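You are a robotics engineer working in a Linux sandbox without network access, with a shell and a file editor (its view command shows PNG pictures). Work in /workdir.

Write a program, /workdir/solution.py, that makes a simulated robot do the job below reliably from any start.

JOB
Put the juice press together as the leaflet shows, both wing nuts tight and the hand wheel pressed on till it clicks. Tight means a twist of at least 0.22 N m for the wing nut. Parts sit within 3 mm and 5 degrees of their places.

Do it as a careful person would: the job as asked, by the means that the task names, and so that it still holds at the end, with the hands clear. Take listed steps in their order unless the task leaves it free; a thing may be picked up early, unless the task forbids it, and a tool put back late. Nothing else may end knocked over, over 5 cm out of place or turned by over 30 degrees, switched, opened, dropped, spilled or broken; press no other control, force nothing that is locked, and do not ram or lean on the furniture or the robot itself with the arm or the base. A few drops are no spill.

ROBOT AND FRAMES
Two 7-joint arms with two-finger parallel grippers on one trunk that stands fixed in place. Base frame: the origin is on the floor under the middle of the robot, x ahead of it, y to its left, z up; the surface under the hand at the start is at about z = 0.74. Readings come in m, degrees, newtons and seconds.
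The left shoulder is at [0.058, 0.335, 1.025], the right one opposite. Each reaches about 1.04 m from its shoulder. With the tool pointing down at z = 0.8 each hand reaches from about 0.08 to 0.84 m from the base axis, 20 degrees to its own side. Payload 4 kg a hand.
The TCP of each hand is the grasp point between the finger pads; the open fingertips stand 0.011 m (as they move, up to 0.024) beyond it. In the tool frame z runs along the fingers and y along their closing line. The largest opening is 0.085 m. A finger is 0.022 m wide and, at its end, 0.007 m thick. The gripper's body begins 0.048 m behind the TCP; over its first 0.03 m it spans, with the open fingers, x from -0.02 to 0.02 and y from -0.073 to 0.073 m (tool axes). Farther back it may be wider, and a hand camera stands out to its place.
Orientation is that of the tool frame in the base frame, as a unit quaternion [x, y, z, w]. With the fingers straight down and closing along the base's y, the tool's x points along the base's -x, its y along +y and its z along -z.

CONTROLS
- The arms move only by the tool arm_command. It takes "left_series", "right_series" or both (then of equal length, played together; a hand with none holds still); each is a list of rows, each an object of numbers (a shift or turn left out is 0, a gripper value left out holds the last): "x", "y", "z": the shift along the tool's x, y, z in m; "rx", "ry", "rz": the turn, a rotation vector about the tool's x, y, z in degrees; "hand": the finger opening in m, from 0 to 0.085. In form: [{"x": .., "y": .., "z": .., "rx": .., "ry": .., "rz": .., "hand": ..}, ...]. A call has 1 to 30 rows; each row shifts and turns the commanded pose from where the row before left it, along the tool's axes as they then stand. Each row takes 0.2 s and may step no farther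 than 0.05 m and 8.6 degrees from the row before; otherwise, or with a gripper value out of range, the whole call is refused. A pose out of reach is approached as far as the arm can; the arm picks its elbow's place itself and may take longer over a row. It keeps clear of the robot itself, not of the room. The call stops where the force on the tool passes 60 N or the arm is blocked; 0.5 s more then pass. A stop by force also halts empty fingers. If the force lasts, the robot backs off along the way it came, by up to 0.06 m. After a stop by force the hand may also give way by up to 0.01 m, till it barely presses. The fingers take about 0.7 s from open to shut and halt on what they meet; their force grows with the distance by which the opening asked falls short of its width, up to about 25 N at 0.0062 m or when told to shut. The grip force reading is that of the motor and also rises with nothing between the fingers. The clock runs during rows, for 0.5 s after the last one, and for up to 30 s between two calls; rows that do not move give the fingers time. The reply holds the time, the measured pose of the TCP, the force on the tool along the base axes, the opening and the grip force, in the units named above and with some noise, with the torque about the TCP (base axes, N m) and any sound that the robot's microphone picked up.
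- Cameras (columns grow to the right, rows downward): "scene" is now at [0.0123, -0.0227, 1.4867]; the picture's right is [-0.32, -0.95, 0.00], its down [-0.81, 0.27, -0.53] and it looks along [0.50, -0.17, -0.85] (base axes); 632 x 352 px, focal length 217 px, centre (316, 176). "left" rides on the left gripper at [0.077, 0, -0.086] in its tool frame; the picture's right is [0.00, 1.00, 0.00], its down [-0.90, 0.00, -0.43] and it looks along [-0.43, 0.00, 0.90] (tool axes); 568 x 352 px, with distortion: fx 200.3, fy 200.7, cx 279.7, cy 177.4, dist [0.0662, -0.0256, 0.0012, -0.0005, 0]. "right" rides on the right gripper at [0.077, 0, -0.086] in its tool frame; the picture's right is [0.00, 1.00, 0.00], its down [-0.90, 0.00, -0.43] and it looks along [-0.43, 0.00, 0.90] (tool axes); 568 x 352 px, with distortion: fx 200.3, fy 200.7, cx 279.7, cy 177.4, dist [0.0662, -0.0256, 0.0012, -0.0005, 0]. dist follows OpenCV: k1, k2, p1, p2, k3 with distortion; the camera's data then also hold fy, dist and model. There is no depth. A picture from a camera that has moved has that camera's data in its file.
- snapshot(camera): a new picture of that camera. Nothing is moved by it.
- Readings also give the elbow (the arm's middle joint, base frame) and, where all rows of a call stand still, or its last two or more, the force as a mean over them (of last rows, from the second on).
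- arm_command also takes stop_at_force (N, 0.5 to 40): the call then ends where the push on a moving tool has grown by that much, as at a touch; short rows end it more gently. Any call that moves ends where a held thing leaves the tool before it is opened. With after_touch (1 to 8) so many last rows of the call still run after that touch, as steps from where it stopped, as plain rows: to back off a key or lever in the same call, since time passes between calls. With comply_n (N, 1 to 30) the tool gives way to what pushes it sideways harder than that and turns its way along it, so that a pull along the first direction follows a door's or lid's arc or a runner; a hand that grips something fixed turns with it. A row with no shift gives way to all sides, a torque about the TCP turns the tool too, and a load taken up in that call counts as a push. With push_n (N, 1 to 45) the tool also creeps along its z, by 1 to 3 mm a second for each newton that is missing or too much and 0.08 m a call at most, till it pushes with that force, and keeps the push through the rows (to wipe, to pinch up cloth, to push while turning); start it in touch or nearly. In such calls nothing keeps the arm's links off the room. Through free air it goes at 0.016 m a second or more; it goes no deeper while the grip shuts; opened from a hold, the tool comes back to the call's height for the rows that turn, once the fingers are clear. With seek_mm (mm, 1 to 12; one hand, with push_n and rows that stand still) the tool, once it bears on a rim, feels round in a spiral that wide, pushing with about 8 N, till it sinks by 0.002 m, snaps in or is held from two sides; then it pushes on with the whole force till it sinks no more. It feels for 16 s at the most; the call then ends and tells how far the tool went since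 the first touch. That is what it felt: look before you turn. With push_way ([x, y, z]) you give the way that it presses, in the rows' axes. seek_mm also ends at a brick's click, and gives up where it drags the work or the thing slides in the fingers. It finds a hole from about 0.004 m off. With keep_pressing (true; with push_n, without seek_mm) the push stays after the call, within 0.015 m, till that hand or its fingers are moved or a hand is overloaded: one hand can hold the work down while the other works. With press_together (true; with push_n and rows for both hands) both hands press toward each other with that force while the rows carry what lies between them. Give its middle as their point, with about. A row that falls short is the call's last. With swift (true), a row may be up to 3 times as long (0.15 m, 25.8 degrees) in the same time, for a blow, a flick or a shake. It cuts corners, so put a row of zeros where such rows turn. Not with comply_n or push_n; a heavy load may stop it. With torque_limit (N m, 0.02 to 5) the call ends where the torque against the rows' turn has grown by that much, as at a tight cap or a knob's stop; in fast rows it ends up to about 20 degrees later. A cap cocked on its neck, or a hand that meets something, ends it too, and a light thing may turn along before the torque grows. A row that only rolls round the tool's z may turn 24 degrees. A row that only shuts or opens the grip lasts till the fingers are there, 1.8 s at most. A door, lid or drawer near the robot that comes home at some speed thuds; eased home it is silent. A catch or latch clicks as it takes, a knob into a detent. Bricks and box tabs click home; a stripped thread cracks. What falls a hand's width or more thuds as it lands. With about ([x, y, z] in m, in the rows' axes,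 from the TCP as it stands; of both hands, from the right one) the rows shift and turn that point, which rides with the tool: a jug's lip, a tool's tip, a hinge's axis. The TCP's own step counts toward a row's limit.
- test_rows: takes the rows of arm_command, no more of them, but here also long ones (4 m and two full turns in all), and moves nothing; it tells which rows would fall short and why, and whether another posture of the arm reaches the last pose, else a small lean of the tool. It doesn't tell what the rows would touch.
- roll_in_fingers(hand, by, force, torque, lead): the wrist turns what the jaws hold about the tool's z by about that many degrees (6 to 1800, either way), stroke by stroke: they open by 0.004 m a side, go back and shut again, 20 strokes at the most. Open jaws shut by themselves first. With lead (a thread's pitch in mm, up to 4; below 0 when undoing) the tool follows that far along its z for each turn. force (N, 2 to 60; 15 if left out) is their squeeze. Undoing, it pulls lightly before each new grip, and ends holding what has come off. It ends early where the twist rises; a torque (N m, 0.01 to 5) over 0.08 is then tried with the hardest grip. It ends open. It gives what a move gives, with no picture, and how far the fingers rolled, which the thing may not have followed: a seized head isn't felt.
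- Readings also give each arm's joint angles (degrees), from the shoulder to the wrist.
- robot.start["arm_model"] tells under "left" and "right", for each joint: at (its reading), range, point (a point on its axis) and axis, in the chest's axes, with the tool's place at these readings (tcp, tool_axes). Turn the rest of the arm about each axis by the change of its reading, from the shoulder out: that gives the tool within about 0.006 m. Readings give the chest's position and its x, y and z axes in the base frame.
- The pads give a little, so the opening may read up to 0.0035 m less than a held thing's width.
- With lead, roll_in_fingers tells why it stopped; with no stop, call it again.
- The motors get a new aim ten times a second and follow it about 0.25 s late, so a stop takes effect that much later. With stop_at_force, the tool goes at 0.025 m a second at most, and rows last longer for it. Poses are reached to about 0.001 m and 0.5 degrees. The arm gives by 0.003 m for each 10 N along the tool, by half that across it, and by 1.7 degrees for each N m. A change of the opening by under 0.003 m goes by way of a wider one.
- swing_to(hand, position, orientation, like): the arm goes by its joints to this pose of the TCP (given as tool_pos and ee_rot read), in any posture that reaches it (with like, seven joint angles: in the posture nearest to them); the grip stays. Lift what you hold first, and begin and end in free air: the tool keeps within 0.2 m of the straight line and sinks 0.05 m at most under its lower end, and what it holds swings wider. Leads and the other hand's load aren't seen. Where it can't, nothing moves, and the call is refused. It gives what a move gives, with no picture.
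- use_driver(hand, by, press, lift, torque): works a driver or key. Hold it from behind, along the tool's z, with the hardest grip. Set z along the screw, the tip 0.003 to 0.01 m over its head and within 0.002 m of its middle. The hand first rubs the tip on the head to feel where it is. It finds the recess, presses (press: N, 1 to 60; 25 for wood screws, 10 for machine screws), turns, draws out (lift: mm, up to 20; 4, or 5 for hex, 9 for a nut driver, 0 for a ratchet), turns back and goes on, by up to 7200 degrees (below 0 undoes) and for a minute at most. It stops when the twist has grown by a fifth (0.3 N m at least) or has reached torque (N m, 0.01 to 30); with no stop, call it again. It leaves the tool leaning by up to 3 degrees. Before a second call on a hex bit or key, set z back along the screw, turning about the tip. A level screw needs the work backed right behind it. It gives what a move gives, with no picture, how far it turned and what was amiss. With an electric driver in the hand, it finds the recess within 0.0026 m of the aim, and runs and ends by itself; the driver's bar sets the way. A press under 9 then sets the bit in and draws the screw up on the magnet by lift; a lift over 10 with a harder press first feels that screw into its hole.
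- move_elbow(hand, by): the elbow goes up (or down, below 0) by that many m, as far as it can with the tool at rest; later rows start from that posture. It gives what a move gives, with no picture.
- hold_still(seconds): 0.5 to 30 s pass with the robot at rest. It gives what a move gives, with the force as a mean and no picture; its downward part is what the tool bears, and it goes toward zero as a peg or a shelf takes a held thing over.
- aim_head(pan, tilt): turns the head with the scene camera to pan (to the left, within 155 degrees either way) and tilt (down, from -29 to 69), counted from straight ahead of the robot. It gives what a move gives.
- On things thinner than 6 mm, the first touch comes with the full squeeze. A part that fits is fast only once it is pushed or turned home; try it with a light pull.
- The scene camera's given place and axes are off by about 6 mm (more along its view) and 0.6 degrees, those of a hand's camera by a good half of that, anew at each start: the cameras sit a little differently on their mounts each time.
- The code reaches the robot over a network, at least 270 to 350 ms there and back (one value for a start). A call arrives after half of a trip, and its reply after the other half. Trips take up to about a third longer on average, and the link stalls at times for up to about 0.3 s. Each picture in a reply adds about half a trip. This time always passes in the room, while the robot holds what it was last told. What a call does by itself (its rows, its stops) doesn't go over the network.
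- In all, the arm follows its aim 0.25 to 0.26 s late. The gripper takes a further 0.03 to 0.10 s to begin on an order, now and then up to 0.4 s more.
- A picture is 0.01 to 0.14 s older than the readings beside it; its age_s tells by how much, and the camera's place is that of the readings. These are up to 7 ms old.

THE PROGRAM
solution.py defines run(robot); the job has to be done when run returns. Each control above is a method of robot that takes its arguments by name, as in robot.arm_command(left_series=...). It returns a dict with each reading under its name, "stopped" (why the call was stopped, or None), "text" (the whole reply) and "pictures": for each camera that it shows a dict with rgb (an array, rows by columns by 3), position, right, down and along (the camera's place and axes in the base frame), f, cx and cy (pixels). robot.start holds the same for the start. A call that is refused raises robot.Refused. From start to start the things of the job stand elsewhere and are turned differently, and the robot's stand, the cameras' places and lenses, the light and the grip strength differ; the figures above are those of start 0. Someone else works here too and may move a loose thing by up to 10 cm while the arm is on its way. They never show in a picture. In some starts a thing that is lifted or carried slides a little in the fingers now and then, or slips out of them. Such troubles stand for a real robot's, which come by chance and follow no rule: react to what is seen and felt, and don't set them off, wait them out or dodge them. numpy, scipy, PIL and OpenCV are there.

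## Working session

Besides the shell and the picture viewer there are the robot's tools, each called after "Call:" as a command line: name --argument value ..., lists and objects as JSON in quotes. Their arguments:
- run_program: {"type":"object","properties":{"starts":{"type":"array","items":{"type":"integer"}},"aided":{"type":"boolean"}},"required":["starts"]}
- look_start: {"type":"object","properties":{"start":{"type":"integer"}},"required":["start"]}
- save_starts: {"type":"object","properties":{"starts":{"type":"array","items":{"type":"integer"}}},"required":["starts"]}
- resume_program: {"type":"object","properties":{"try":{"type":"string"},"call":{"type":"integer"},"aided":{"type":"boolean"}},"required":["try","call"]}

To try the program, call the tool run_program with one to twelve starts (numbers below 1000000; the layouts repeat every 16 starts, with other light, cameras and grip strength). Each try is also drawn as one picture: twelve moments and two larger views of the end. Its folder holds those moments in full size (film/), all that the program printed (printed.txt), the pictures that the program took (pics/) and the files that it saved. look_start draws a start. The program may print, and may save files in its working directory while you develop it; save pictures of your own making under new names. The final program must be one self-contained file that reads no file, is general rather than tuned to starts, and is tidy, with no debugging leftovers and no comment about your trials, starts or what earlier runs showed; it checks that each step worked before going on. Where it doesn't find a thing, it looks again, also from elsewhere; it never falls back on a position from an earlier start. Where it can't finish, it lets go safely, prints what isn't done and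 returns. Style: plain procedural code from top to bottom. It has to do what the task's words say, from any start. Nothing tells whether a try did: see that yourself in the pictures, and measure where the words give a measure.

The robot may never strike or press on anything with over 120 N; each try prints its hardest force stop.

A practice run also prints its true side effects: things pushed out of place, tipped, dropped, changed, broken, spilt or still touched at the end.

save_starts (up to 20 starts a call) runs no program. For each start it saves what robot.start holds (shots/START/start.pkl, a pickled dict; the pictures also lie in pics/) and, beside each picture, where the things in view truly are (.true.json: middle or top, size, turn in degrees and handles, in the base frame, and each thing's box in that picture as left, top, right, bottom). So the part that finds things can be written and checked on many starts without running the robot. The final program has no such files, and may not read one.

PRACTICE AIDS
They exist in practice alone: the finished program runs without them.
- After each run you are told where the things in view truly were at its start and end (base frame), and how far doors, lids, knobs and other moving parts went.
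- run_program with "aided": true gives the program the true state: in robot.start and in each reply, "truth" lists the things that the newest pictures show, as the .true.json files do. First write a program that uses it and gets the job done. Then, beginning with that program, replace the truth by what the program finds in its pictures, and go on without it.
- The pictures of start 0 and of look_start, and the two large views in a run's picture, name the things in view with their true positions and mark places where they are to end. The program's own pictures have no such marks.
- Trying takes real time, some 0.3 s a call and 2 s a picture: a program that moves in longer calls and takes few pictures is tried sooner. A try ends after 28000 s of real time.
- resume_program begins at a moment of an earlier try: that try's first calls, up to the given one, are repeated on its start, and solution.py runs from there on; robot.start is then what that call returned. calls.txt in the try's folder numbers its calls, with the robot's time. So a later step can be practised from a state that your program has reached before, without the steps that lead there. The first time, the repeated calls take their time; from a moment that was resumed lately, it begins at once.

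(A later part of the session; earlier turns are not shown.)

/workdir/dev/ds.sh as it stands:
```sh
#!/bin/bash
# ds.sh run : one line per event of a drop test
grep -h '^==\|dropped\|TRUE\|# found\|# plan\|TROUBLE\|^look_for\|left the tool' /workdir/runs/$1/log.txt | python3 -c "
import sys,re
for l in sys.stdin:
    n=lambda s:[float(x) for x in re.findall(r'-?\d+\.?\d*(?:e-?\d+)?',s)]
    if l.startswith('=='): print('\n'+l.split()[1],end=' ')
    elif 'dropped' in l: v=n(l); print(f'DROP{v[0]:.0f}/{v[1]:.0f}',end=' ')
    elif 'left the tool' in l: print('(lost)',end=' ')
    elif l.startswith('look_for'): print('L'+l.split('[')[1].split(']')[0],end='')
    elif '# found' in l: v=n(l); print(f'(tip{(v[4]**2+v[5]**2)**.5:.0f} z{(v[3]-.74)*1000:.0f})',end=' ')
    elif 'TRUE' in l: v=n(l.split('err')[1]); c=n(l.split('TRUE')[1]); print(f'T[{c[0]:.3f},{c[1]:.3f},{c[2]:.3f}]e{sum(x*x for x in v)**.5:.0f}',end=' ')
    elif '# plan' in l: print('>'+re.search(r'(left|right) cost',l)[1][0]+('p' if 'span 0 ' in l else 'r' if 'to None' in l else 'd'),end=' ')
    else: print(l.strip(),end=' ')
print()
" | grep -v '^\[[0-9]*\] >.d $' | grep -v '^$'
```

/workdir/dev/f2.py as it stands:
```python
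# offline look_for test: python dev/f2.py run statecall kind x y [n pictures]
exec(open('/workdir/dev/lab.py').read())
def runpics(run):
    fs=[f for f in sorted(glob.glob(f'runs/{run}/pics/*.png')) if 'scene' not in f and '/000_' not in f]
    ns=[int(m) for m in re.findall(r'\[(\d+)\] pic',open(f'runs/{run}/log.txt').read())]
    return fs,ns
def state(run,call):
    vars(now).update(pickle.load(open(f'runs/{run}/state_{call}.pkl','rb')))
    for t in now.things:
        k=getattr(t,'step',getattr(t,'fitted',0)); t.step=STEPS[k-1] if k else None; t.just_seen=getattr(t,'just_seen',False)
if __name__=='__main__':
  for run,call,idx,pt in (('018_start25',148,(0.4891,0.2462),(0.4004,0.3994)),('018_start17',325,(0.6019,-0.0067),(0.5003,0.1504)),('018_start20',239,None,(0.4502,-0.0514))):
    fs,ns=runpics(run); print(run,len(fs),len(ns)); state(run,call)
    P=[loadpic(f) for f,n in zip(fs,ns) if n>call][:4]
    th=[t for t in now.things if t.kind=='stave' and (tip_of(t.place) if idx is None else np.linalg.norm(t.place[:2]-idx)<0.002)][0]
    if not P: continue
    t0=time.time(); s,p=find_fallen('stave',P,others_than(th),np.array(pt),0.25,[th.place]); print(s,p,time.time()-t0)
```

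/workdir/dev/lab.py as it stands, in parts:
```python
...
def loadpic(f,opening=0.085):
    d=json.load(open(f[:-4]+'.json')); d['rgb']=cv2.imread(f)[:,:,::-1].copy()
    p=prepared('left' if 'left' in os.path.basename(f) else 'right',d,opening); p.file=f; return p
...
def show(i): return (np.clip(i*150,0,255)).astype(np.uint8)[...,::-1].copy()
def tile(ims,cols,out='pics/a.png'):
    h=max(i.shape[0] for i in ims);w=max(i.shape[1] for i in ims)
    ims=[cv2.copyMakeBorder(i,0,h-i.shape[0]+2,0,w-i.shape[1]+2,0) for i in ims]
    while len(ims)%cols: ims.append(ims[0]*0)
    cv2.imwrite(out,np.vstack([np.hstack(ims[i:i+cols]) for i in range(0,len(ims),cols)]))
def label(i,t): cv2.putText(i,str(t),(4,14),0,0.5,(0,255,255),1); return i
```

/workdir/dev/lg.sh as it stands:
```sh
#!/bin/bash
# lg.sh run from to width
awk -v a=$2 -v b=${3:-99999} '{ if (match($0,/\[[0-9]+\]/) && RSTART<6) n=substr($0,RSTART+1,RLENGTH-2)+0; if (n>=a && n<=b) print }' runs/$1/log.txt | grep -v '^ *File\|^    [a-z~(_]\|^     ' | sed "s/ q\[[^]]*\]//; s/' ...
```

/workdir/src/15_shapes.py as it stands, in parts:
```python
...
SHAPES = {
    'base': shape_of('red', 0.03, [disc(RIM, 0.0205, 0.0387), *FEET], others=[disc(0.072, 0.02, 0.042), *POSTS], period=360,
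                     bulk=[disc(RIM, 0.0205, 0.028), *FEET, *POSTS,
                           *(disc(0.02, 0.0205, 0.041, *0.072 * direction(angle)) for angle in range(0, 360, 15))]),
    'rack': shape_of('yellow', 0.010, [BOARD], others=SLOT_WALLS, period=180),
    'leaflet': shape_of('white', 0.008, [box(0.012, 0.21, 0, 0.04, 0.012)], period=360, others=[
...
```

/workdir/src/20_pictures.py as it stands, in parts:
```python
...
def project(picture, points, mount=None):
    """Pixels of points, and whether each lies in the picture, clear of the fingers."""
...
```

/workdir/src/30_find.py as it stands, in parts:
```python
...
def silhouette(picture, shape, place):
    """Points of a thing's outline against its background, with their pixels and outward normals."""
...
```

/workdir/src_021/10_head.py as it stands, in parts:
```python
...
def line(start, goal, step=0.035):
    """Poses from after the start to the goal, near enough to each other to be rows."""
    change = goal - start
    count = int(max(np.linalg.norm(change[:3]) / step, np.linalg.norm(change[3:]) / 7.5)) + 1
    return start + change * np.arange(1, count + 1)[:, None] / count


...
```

```bash
cd /workdir; cat dev/hook_log.py dev/hook_main.py; cat dev/g3.py | head -50; cat dev/lab.py dev/d4.py | head -120
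```

```text
# ======== dev logging
np.set_printoptions(precision=4,suppress=True,linewidth=190)
import pickle, time as _time
_print=print
def log(*a):
    with open('log.txt','a') as f: _print(*a,file=f)
def print(*a):
    log(*a)
    if not str(a[0]).startswith('=='): _print(*a)
class _Spy:
    def __init__(s,r): s.r=r; s.start=r.start; s.Refused=r.Refused; s.n=0; s.truth={}; s.shots=[]
    def __getattr__(s,name):
        def call(**kw):
            s.count=s.__dict__.get('count',0)+1
            if s.count>globals().get('CAP',850): raise SystemError('call cap')
            r=getattr(s.r,name)(**kw); s.n+=1
            if name=='snapshot':
                s.last_truth=r.get('truth',[]); log(f'  [{s.n}] pic',kw['camera'])
                if globals().get('TRUTH_HOOK'): TRUTH_HOOK(s.last_truth)
                return r
            if name=='test_rows': return r
            h=kw.get('hand') or ('left' if 'left_series' in kw else 'right' if 'right_series' in kw else now.out or 'right')
            known=('the left tool went','the right tool went','stopped in row','time','left_','right_','chest','head pan','left joints','right joints')
            extra=[l[:150] for l in r['text'].split('\n') if not l.startswith(known)]
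            R=Rotation.from_quat(r[h+'_ee_rot']).as_matrix(); p=np.array(r[h+'_tool_pos'])*1000
            y=(bearing(R[:,1])-90)%360; l=np.degrees(np.arctan2(-R[2,0],-R[2,2])); sd=np.degrees(np.arcsin(R[2,1]))
            import sys
            who=[]; f=sys._getframe(1)
            while f and len(who)<2:
                if f.f_code.co_name not in ('play','follow','shift'): who.append(f.f_code.co_name)
                f=f.f_back
            opts={k:v for k,v in kw.items() if not k.endswith('series') and k not in('hand','position','orientation','like')}
            log(f"  [{s.n}] t{r['time']:.1f} {who[1][:9]}>{who[0][:9]} {h[0]} {p[0]:.1f} {p[1]:.1f} {p[2]:.1f} y{y:.1f} l{l:.1f} s{sd:.1f} F{r[h+'_wrist_force']} T{r[h+'_wrist_torque']} w{r[h+'_gripper_width']*1000:.1f} q{np.round(r[h+'_joint angles']).astype(int).tolist()}".replace(', ',','),opts or '',(r['stopped'] or '').split('; the commanded')[0].replace('the force on the tool changed by as much as was asked','TOUCH').replace('stopped in row','row').replace(' (left hand)','').replace(' (right hand)','')[:200],extra or '')
            return r
        return call

import traceback
def _wrap(name,show):
    f=globals()[name]
    def g(*a,**k):
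        r=f(*a,**k); log('   #',name,show(r,*a)); return r
    globals()[name]=g
_wrap('plan',lambda w,*a: w and f'{w.thing.kind} {w.hand} cost {w.cost:.2f} span {w.grip.span} from {w.thing.place} to {w.target} pick {w.pick} put {getattr(w,"put",getattr(w,"lean",getattr(w,"step",0)))}')
_wrap('find',lambda r,*a:(a[0],round(float(r[0]),2),r[1]))
_wrap('lower',lambda r,h,p,g,*a:f'gap {r*1000:.1f} off {np.round((where(h,p)-g)[:2]*1000,1)}')
_wrap('feel_in',lambda r,w,*a:f'gap {r*1000:.1f} off {np.round((where(w.hand,w.point)[:2]-w.target[:2])*1000,1)}')
_wrap('calibrate',lambda r,*a:(now.mount,now.base.place,now.rack.place))
_wrap('find_fallen',lambda r,*a:(a[0],round(float(r[0]),2),r[1],r[1] is not None and middle_of(a[0],r[1])))
_lf=look_for
def look_for(thing,point,likely):
    log(f'look_for {thing.kind} [{now.robot.n}] t{now.reply["time"]:.0f}',point); _save(); _lf(thing,point,likely); log('   # found',thing.place)
def _save():
    pickle.dump(dict({k:v for k,v in vars(now).items() if k not in('robot','reply')},things=[Record(**dict(vars(t),step=t.step and 1+[s is t.step for s in STEPS].index(True))) for t in now.things]),open(f'state_{now.robot.n}.pkl','wb'))
_fit=fit_part
def fit_part(*a,**k):
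    _save(); print(f'== [{now.robot.n}] t{now.reply["time"]:.0f}',a[0].kind,np.round(a[0].point,3)); return _fit(*a,**k)
_run=run
def run(robot):
    try: _run(_Spy(robot))
    except Exception: print(traceback.format_exc()[-500:])
__name__='x'
exec(open('/workdir/dev/f2.py').read())
rng=np.random.default_rng(0)
for run in sorted(glob.glob('runs/02[01]*')):
    run=run[5:]; st=sorted(glob.glob(f'runs/{run}/state_*.pkl'),key=lambda f:int(re.findall(r'\d+',f)[-1]))
    if not st: continue
    fs,ns=runpics(run); out=[]
    for size in (0,0.004,0.012,0.03,0.08):
        state(run,re.findall(r'\d+',st[0])[-1]); true=now.rack.place.copy()
        P=[loadpic(f) for f in fs[8:11]]; rack_views=lambda:P
        now.rack.place=true+np.r_[size*direction(rng.uniform(0,360)),rng.uniform(-200,200)*size,0,0,0]
        for t,p in zip([t for t in now.things if t.kind=='stave'],slot_places()): t.place=p
        check_rack(); e=now.rack.place-true; out.append(f'{np.linalg.norm(e[:2])*1000:.1f}/{e[2]:.1f}')
    print(run,*out,round(agreement(P,rack_with(SLOTS),true),2))
import glob,re,json,sys,pickle,os,time
os.chdir('/workdir')
exec(''.join(open(f).read() for f in sorted(glob.glob('/workdir/src/*.py'))))
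np.set_printoptions(precision=4,suppress=True,linewidth=190)
def reset():
    now.mount={h:np.zeros(8) for h in HANDS}; now.grey={h:np.full(3,150.) for h in HANDS}
reset()
def loadpic(f,opening=0.085):
    d=json.load(open(f[:-4]+'.json')); d['rgb']=cv2.imread(f)[:,:,::-1].copy()
    p=prepared('left' if 'left' in os.path.basename(f) else 'right',d,opening); p.file=f; return p
def pics(s):
    return [loadpic(f) for f in sorted(glob.glob(f'data/{s}/pics/*.png')) if '000_' not in f and 'scene' not in f]
STARTS=[0]+list(range(2,16))
def truth(s):
    T={}
    for f in glob.glob(f'shots/{s%16}/pics/*.true.json'):
        for t in json.load(open(f))['things']:
            T.setdefault(t['name'],[])
            if not any(np.linalg.norm(np.array(t['centre'])-u['centre'])<0.01 for u in T[t['name']]): T[t['name']].append(t)
    return T
def show(i): return (np.clip(i*150,0,255)).astype(np.uint8)[...,::-1].copy()
def tile(ims,cols,out='pics/a.png'):
    h=max(i.shape[0] for i in ims);w=max(i.shape[1] for i in ims)
    ims=[cv2.copyMakeBorder(i,0,h-i.shape[0]+2,0,w-i.shape[1]+2,0) for i in ims]
    while len(ims)%cols: ims.append(ims[0]*0)
    cv2.imwrite(out,np.vstack([np.hstack(ims[i:i+cols]) for i in range(0,len(ims),cols)]))
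def label(i,t): cv2.putText(i,str(t),(4,14),0,0.5,(0,255,255),1); return i
__name__='x'
exec(open('/workdir/dev/d1.py').read())
D=drops()
def use(d):
    for k,v in d['now'].items(): setattr(now,k,v)
    for t in now.things:
        if len(t.place)==4: t.place=np.r_[t.place,0,0]
    return now.things[d['index']]
def draw(p,shape,place,r=50,s=2.6,pt=None):
    pt=middle_of('stave',place) if pt is None else pt
    (u,v),ok=project(p,np.array(pt))
    im=cv2.resize(cv2.getRectSubPix(show(p.rgb),(2*r,2*r),(float(u),float(v))),None,fx=s,fy=s,interpolation=cv2.INTER_CUBIC)
    if shape is not None:
        _,px,n=silhouette(p,shape,place)
        for q,m in zip(px,n):
            a=(q-[u,v]+r)*s; cv2.line(im,tuple(a.astype(int)),tuple((a+m*3).astype(int)),(0,255,0),1)
    return im
```

```bash
cd /workdir; for s in 33 19 22 23 24 41 28 30 31 26 20 5; do echo "--- $s"; dev/ds.sh 026_start$s | cut -c1-420; done
```

```text
--- 33
[25] >ld DROP4/21 L38(tip90 z12) T[0.529,0.268,0.752]e1 >lr L74(tip0 z0) T[0.500,0.352,0.790]e0 >ld 
[103] >rd DROP5/16 L112(tip0 z0) T[0.611,-0.006,0.790]e1 >rd 
[148] >ld DROP12/14 L157(tip90 z5) T[0.312,-0.025,0.745]e1 >lr L191(tip0 z0) T[0.400,0.050,0.790]e0 >ld 
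[217] >rd DROP16/20 L227(tip96 z50) T[0.539,-0.087,0.785]e1 >rr L263(tip0 z0) T[0.700,-0.050,0.790]e1 >rd 
[291] >ld DROP10/15 L302(tip90 z50) T[0.470,-0.071,0.789]e1 >rr L336(tip0 z0) T[0.400,0.048,0.790]e1 >rd 
[370] >ld DROP1/12 L378(tip90 z8) T[0.686,0.107,0.802]e86 TROUBLE no hand can get at the stave 
--- 19
[42] >rd DROP5/14 L49(tip90 z8) T[0.501,-0.049,0.745]e3 T[0.569,-0.033,0.802]e88 >rr L84(tip0 z0) T[0.452,0.050,0.790]e1 T[0.569,-0.033,0.802]e144 >rd 
[115] >rd DROP15/20 L123(tip82 z40) T[0.430,-0.204,0.787]e1 T[0.569,-0.033,0.802]e221 >rr L161(tip90 z5) T[0.489,-0.023,0.745]e1 T[0.569,-0.033,0.802]e99 >rr L191(tip0 z0) T[0.450,0.001,0.790]e1 T[0.569,-0.033,0.802]e123 >rd 
[219] >rd DROP3/12 L232(tip90 z12) T[0.583,-0.153,0.752]e0 >lr L263(tip0 z0) T[0.449,0.000,0.790]e1 >rd 
[292] >rd DROP10/14 L300(tip90 z45) T[0.385,-0.223,0.785]e1 >rr L331(tip0 z0) T[0.451,0.049,0.790]e0 >rd 
[366] >rd DROP1/14 L373(tip55 z29) T[0.611,0.098,0.798]e1 T[0.653,0.123,0.802]e48 >lr L445(tip90 z5) T[0.680,0.235,0.745]e0 T[0.652,0.124,0.802]e128 >lr L469(tip0 z0) T[0.649,0.249,0.790]e1 T[0.652,0.124,0.802]e126 >ld 
--- 22
[85] >rd DROP4/15 L92T[0.626,-0.072,0.802]e42 TROUBLE the stave is not to be seen 
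--- 23
[92] >rd DROP8/13 L99T[0.486,-0.057,0.757]e120 TROUBLE the stave is not to be seen 
--- 24
[63] >rd DROP8/16 L72(tip90 z5) T[0.562,-0.114,0.745]e0 >rr L108(tip0 z0) T[0.599,0.000,0.790]e1 >rd 
[137] >rd DROP11/14 L144(tip94 z55) T[0.503,-0.267,0.818]e48 T[0.466,-0.227,0.791]e21 >rd >rd >rr L222(tip0 z0) T[0.600,-0.300,0.790]e1 >rd 
[253] >rd DROP7/16 L260(tip0 z0) T[0.520,-0.067,0.790]e1 >rd 
[299] >rd DROP3/16 L306(tip90 z5) T[0.601,0.130,0.745]e1 >lr L341(tip0 z0) T[0.650,0.102,0.790]e1 >rd 
[371] >rd DROP0/13 L379(tip90 z9) T[0.441,0.029,0.802]e184 TROUBLE no hand can get at the stave 
--- 41
[16] >rd (lost) L25(tip0 z0) T[0.459,-0.059,0.790]e1 >ld 
[99] >rd DROP0/13 L107(tip91 z8) T[0.498,0.085,0.802]e82 TROUBLE no hand can get at the stave 
--- 28
[14] >rd L27(tip0 z12) T[0.474,0.013,0.802]e1 >rd DROP6/18 L79(tip0 z0) T[0.508,-0.067,0.790]e1 >rd 
[118] >rd DROP9/18 L125(tip0 z0) T[0.407,-0.092,0.790]e1 >rd 
[154] >rd DROP0/19 L162(tip0 z12) T[0.441,0.183,0.802]e0 >rd 
[220] >rd DROP10/20 L228(tip0 z0) T[0.433,-0.095,0.790]e1 >ld 
[269] >rd DROP3/16 L279(tip90 z5) T[0.372,0.178,0.745]e1 >rr L333(tip90 z5) T[0.342,0.112,0.745]e1 >rr L362(tip98 z18) T[0.363,0.147,0.751]e1 >rr L395T[0.363,0.147,0.751]e1 TROUBLE the right hand does not get out of the way 
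--- 30
[57] >rd DROP14/22 L64(tip115 z48) T[0.351,-0.159,0.766]e2 >lr L103(tip0 z0) T[0.350,-0.100,0.790]e1 >rd 
[136] >rd DROP10/15 L143(tip90 z5) T[0.605,-0.063,0.745]e0 >lr L180(tip0 z0) T[0.600,-0.050,0.790]e1 >rd 
[210] >rd DROP6/13 L217(tip90 z5) T[0.372,-0.091,0.745]e1 >lr L260(tip90 z5) T[0.380,-0.060,0.745]e1 >rr L297(tip0 z0) T[0.349,0.049,0.790]e1 >rd 
[330] >rd DROP1/16 L337(tip68 z4) T[0.579,0.131,0.763]e1 >rr L374(tip0 z0) T[0.650,0.150,0.790]e1 >ld 
[401] >ld DROP3/14 L408(tip67 z3) T[0.437,0.025,0.763]e1 >lr L445(tip0 z0) T[0.349,0.001,0.790]e1 >ld 
--- 31
[54] >ld (lost) L61(tip90 z12) T[0.532,-0.036,0.752]e1 >rr L123(tip0 z0) T[0.650,-0.051,0.790]e1 >rd (lost) L151(tip90 z5) T[0.589,-0.042,0.745]e1 >rr L177(tip0 z0) T[0.651,-0.049,0.790]e1 >rd 
[209] >rd DROP14/18 L217(tip90 z5) T[0.499,-0.211,0.818]e161 T[0.585,-0.325,0.745]e0 >rr L257(tip0 z0) T[0.499,-0.211,0.818]e209 T[0.651,-0.351,0.790]e1 >rd 
[286] >ld DROP3/13 L294(tip90 z12) T[0.499,-0.211,0.818]e231 T[0.496,0.011,0.752]e1 >rr L328(tip0 z0) T[0.499,-0.211,0.818]e224 T[0.651,-0.049,0.790]e1 >rd 
[358] >rd DROP8/13 L365(tip90 z12) T[0.499,-0.211,0.818]e175 T[0.611,-0.094,0.752]e0 >lr L404(tip0 z0) T[0.499,-0.211,0.818]e175 T[0.598,-0.351,0.790]e1 >rd 
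--- 26
[18] >rd DROP12/14 L30(tip89 z24) T[0.482,-0.313,0.763]e2 >lr L66(tip0 z0) T[0.454,-0.098,0.790]e1 >rd 
[93] >rd DROP8/14 L103(tip91 z8) T[0.664,-0.123,0.745]e3 >rr L143(tip90 z7) T[0.500,0.050,0.745]e2 >rr L169(tip0 z0) T[0.500,0.049,0.790]e1 >rd 
[201] >rd DROP9/15 L209(tip90 z5) T[0.731,-0.122,0.745]e1 >rr L245(tip0 z0) T[0.500,0.050,0.790]e1 >rd 
[274] >rd DROP5/22 L282(tip0 z0) T[0.589,-0.023,0.788]e15 T[0.614,-0.031,0.802]e43 >rd L333T[0.589,-0.023,0.788]e15 T[0.614,-0.031,0.802]e43 TROUBLE the stave is not to be seen 
--- 20
>rd L4(tip0 z0) T[0.686,-0.403,0.798]e1 >rd 
[114] >rd DROP14/17 L121(tip90 z50) T[0.552,-0.217,0.787]e4 >rr L172(tip90 z6) T[0.556,-0.215,0.786]e201 >lp L250(tip90 z6) T[0.556,-0.215,0.786]e201 >lp L295(tip91 z7) T[0.556,-0.215,0.786]e201 >lp L343(tip90 z6) T[0.556,-0.215,0.786]e201 >lp L390(tip90 z6) T[0.556,-0.215,0.786]e201 >lp L467(tip90 z6) T[0.556,-0.215,0.786]e201 >lp L514T[0.556,-0.215,0.786]e201 TROUBLE the stave is not to be seen 
--- 5
[39] >rd DROP8/14 L46(tip64 z4) T[0.700,-0.279,0.766]e1 >rr L81(tip0 z0) T[0.700,-0.352,0.790]e1 >rd 
[109] >rd DROP8/19 L116(tip90 z5) T[0.713,-0.190,0.745]e1 >rr L151(tip0 z0) T[0.551,0.050,0.790]e1 >rd 
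[188] >rd DROP7/14 L195(tip90 z5) T[0.712,-0.200,0.745]e0 >rr L230(tip0 z0) T[0.552,0.049,0.790]e1 >rd 
[264] >rd DROP1/24 L271(tip91 z12) T[0.656,0.091,0.803]e74 T[0.651,0.059,0.808]e61 TROUBLE no hand can get at the stave 
```

```bash
cd /workdir; cat > dev/h1.py <<'E'
__name__='x'
exec(open('/workdir/dev/f2.py').read())
CASES=[('026_start33',378,(0.686,0.107,0.802)),('026_start24',379,(0.441,0.029,0.802)),('026_start41',107,(0.498,0.085,0.802)),('026_start22',92,(0.626,-0.072,0.802)),
('026_start26',282,(0.589,-0.023,0.788)),('026_start5',271,(0.651,0.059,0.808)),('026_start23',99,(0.486,-0.057,0.757)),('026_start20',172,(0.556,-0.215,0.786)),('026_start24',144,(0.466,-0.227,0.791))]
def crop(p,pt,r=60,s=2.0,places=(),shape=None):
    (u,v),ok=project(p,np.array(pt))
    im=cv2.resize(cv2.getRectSubPix(show(p.rgb),(2*r,2*r),(float(u),float(v))),None,fx=s,fy=s,interpolation=cv2.INTER_CUBIC)
    cv2.circle(im,(int(r*s),int(r*s)),3,(0,0,255),1)
    for place,col in zip(places,((0,255,0),(255,0,0),(255,0,255))):
        _,px,n=silhouette(p,shape or SHAPES['stave'],place)
        for q,m in zip(px,n):
            a=(q-[u,v]+r)*s; cv2.line(im,tuple(a.astype(int)),tuple((a+m*2).astype(int)),col,1)
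    return im
def casepics(run,call,n=7):
    fs,ns=runpics(run); state(run,call)
    return [loadpic(f) for f,k in zip(fs,ns) if k>call][:n]
E
cat > dev/h2.py <<'E'
exec(open('/workdir/dev/h1.py').read())
ims=[]
for run,call,pt in CASES[:6]:
    P=casepics(run,call)
    ims+=[label(crop(p,pt,55,1.9),f'{run[9:]}') for p in P]
tile(ims,7)
E
python dev/h2.py
```

```text
(no output)
```

View /workdir/pics/a.png

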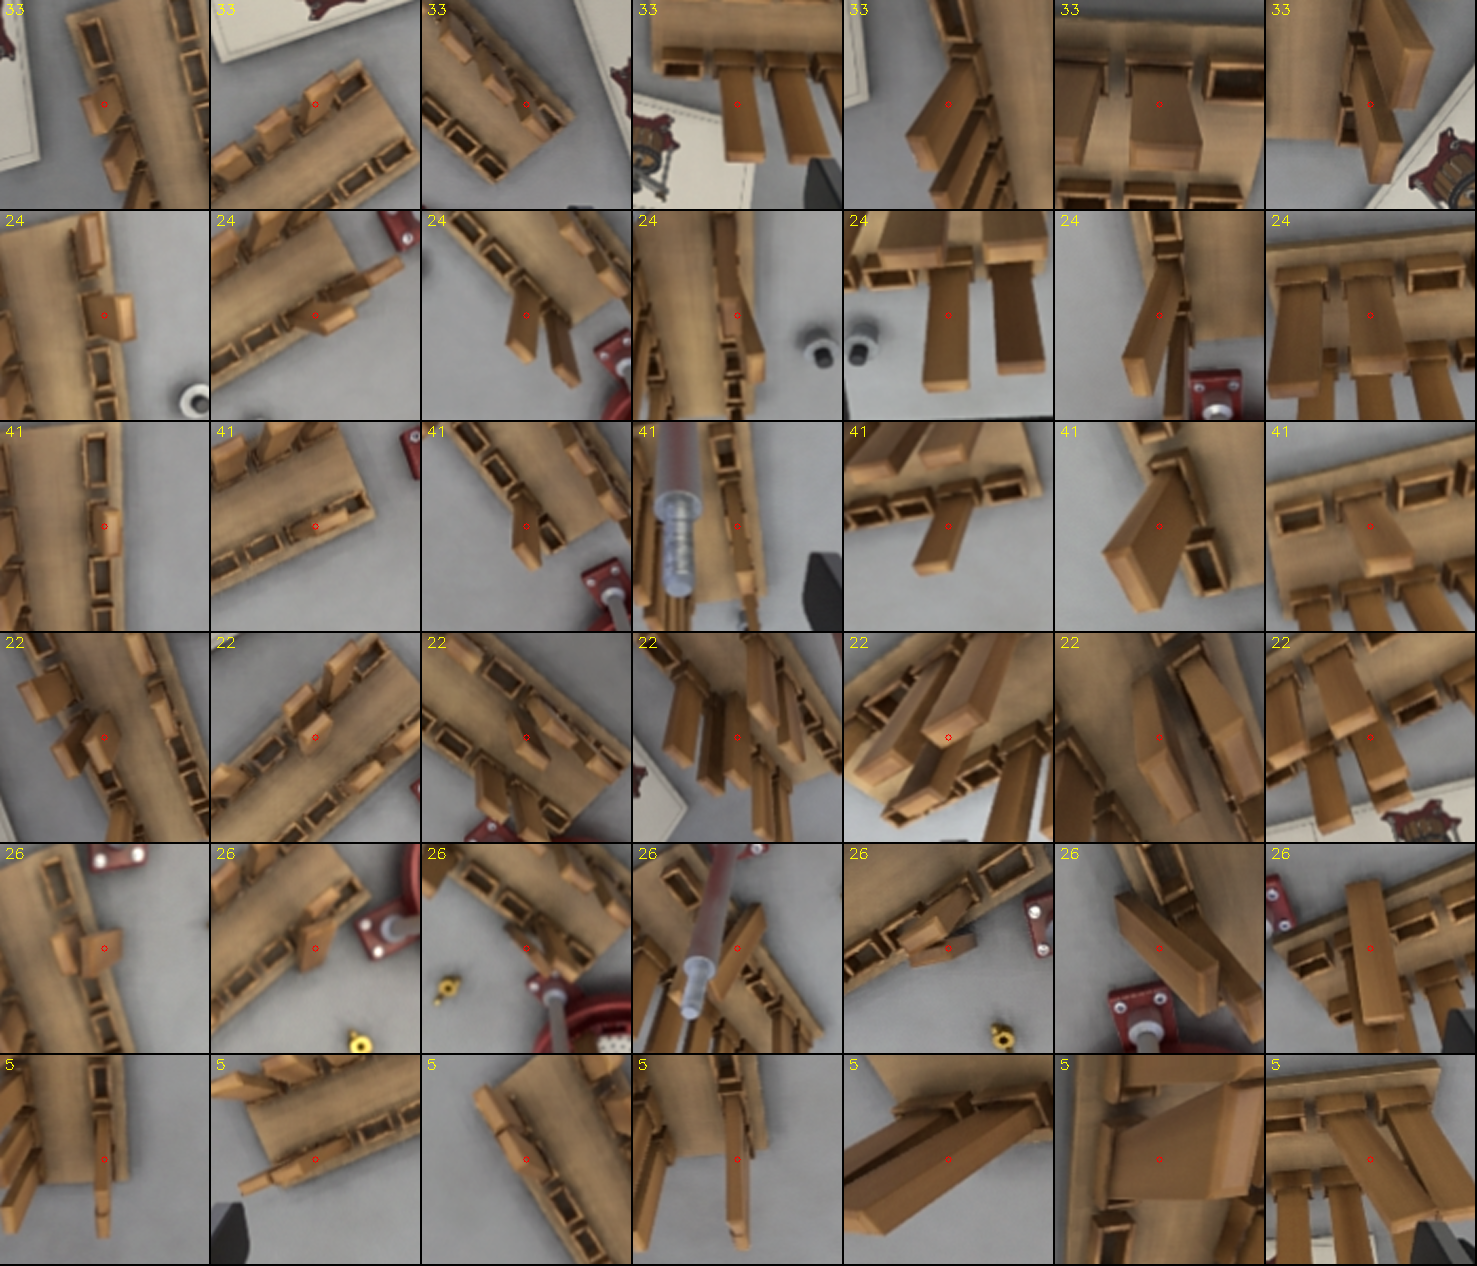

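```bash
cd /workdir; cat > dev/h2.py <<'E'
exec(open('/workdir/dev/h1.py').read())
ims=[]
for run,call,pt in CASES[6:]:
    P=casepics(run,call)
    ims+=[label(crop(p,pt,70,1.5),f'{run[9:]}') for p in P]
tile(ims,7)
E
python dev/h2.py; dev/lg.sh 026_start20 121 175 170 | grep -v ' pic \|view>' | tail -22;  dev/lg.sh 026_start28 360 440 200 | grep -v ' pic \|view>' | tail -25
```

```text
 [154] t383.8 go>travel l 559.2 99.7 1130.0 y179.9 l-22.1 s-0.1 F[0.3,0.5,0.3] w85.0 
 [156] t386.6 go>travel l 359.0 100.3 1130.9 y179.8 l-22.1 s-0.0 F[0.1,0.0,-0.4] w85.0 
 # find_fallen ('stave', 0.6, array([ 0.5724, -0.2627, 80.9484, 0.7848, -48.903 , 75.5708]), array([ 0.5522, -0.217 , 0.7848]))
 [158] t421.2 go>travel l 299.7 500.5 1119.7 y209.8 l0.0 s0.1 F[-0.3,0.3,0.2] w85.0 
 [159] t425.6 go>travel r 539.9 -237.9 941.3 y58.4 l18.0 s-0.3 F[0.0,0.1,0.2] w85.0 
 [161] t430.0 go>travel r 574.1 -231.0 941.6 y148.6 l17.9 s0.0 F[-0.3,-0.4,0.6] w85.0 
 [163] t433.8 go>travel r 565.5 -196.0 929.8 y238.7 l17.9 s-0.0 F[0.1,0.1,1.2] w85.0 
 [165] t437.6 go>travel r 531.2 -203.6 930.1 y328.6 l18.1 s-0.2 F[-0.3,0.0,-0.2] w85.0 
 # find_fallen ('stave', 0.41, array([ 0.5751, -0.262 , 203.5694, 0.79 , 90. , 0. ]), array([ 0.5551, -0.2161, 0.79 ]))
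 # found [ 0.5751 -0.262 203.5694 0.79 90. 0. ]
 # TRUE [0.552, -0.217, 0.787] [0.024, 0.01, 0.1] 24.0 err [3.1 0.9 3. ]
 # plan stave right cost 36.73 span 0.024 from [ 0.5751 -0.262 203.5694 0.79 90. 0. ] to None pick [ 0.5426 -0.1876 0.8079 293.5694 -15. ] put -15.0
 [167] t450.3 go>travel r 543.6 -187.8 900.8 y293.5 l-14.9 s-0.1 F[0.3,-0.1,0.6] w35.7 
 [168] t454.1 pick_up>reach_dow r 543.2 -187.3 827.5 y293.5 l-15.0 s-0.1 F[0.0,0.7,0.2] w35.7 {sf: 5} 
 [169] t455.7 g>lower r 543.6 -187.2 807.5 y293.5 l-15.0 s-0.1 F[-0.8,0.7,-1.0] w35.7 {sf: 4} 
 # lower gap -0.4 off [0.4 0.4]
 [170] t457.1 pick_up>set_finge r 543.5 -187.3 807.7 y293.5 l-14.9 s-0.1 F[1.0,0.8,0.5] w9.7 
 [171] t458.6 let_go>set_finge r 543.6 -187.3 807.7 y293.5 l-14.9 s-0.1 F[0.3,-0.1,-0.1] w34.8 
 [172] t459.8 pick_up>let_go r 543.6 -187.5 833.2 y293.5 l-14.9 s0.0 F[-0.6,0.0,-0.5] w34.8 
look_for stave [172] t460 [ 0.5551 -0.2161 0.79 ]
 [173] t465.6 go>travel r 300.9 -549.1 1119.5 y150.2 l0.0 s-0.1 F[-0.4,-0.7,0.8] w84.6 
 [174] t470.9 go>travel l 571.6 79.5 1001.0 y84.4 l-0.0 s0.2 F[0.7,-0.7,0.0] w85.0 
 [383] t1068.4 pick_up>reach_dow r 336.8 149.1 798.4 y354.7 l30.1 s-0.1 F[-0.4,-0.1,0.2] w35.4 {sf: 5} 
 [384] t1070.5 g>lower r 334.7 148.6 767.0 y354.9 l30.2 s-0.2 F[-0.1,-0.1,-0.4] w35.4 {sf: 4} 
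 # lower gap -0.6 off [-1.6 -0.3]
 [385] t1071.7 pick_up>set_finge r 334.7 148.8 767.5 y354.9 l30.2 s-0.0 F[-0.3,-0.6,0.2] w23.9 
 [386] t1072.7 move_part>pick_up r 335.7 147.5 787.9 y354.9 l30.0 s-0.1 F[-0.4,0.0,0.1] w23.9 
 [387] t1081.3 go>travel r 353.0 178.9 841.2 y169.7 l-58.2 s0.1 F[0.5,0.3,-0.8] w23.9 
 [388] t1082.4 go>travel r 353.0 179.0 841.9 y169.9 l-58.1 s0.0 F[0.1,-0.1,0.7] w23.9 ['right hand out of reach, approached as far as the arm can: row 1 (row 1: the arm would meet the other arm; short
 [389] t1086.6 carry_ove>go r 351.0 177.7 1151.3 y169.9 l-58.1 s0.0 F[0.0,-0.6,0.3] w23.9 
 [390] t1095.2 go>swing r 299.6 -550.0 1119.5 y150.0 l0.1 s0.1 F[-0.3,-0.1,-0.1] w23.9 
 [391] t1103.1 go>travel r 360.2 86.5 902.5 y150.2 l-60.6 s-0.2 F[-0.3,0.4,-1.0] w23.9 
 [392] t1104.3 go>travel r 351.8 111.6 865.2 y150.1 l-63.2 s-0.0 F[-0.2,-0.5,-0.6] w23.9 ['right hand out of reach, approached as far as the arm can: row 2 (row 2: the arm would meet the other arm; sh
 [393] t1107.4 move_part>put_aside r 351.3 112.8 818.0 y150.0 l-63.1 s-0.2 F[0.2,-0.3,0.7] w23.9 {sf: 3} row 2: TOUCH 
 [394] t1108.7 let_go>set_finge r 351.2 112.8 817.9 y150.0 l-63.1 s-0.2 F[0.1,-0.2,-0.1] w34.8 
 [395] t1109.9 put_aside>let_go r 351.0 113.3 862.3 y150.2 l-63.0 s-0.2 F[-0.3,0.7,-0.3] w34.8 ['right hand out of reach, approached as far as the arm can: row 2 (row 2: the arm would meet the other a
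look_for stave [395] t1110 [0.3657 0.1037 0.7916]
 [396] t1111.0 go>travel r 351.1 113.3 861.5 y150.0 l-63.1 s-0.2 F[0.0,0.1,-0.5] w34.8 ['right hand out of reach, approached as far as the arm can: row 1 (row 1: the arm would meet the other arm; shor
 [397] t1112.0 go>travel r 351.1 113.4 861.6 y150.0 l-63.1 s-0.2 F[-0.7,0.5,0.1] w34.8 ['right hand out of reach, approached as far as the arm can: row 1 (row 1: the arm would meet the other arm; shor
 [398] t1113.1 go>go r 351.1 113.4 861.6 y150.0 l-63.1 s-0.2 F[0.4,1.2,0.4] w34.8 ['right hand out of reach, approached as far as the arm can: row 1 (row 1: the arm would meet the other arm; short by 
 [399] t1114.2 go>travel r 351.1 113.4 861.6 y150.0 l-63.1 s-0.2 F[-0.1,0.1,0.3] w34.8 ['right hand out of reach, approached as far as the arm can: row 1 (row 1: the arm would meet the other arm; shor
 # TRUE [0.363, 0.147, 0.751] [0.024, 0.01, 0.1] 85.0 err [-0.1 -0.6 0.6]
TROUBLE the right hand does not get out of the way
 [400] t1115.3 go>travel r 351.1 113.4 861.6 y150.0 l-63.1 s-0.2 F[-0.4,0.9,-0.9] w34.8 ['right hand out of reach, approached as far as the arm can: row 1 (row 1: the arm would meet the other arm; sho
 [401] t1116.4 go>travel r 351.1 113.4 861.6 y150.0 l-63.1 s-0.2 F[-0.3,-0.1,-0.6] w34.8 ['right hand out of reach, approached as far as the arm can: row 1 (row 1: the arm would meet the other arm; sh
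 [402] t1117.4 withdraw>go r 351.1 113.4 861.6 y150.0 l-63.1 s-0.2 F[-0.1,0.4,-0.4] w34.8 ['right hand out of reach, approached as far as the arm can: row 1 (row 1: the arm would meet the other arm; s
 [403] t1118.5 go>travel r 351.1 113.4 861.6 y150.0 l-63.1 s-0.2 F[0.0,0.2,-0.2] w34.8 ['right hand out of reach, approached as far as the arm can: row 1 (row 1: the arm would meet the other arm; shor
```

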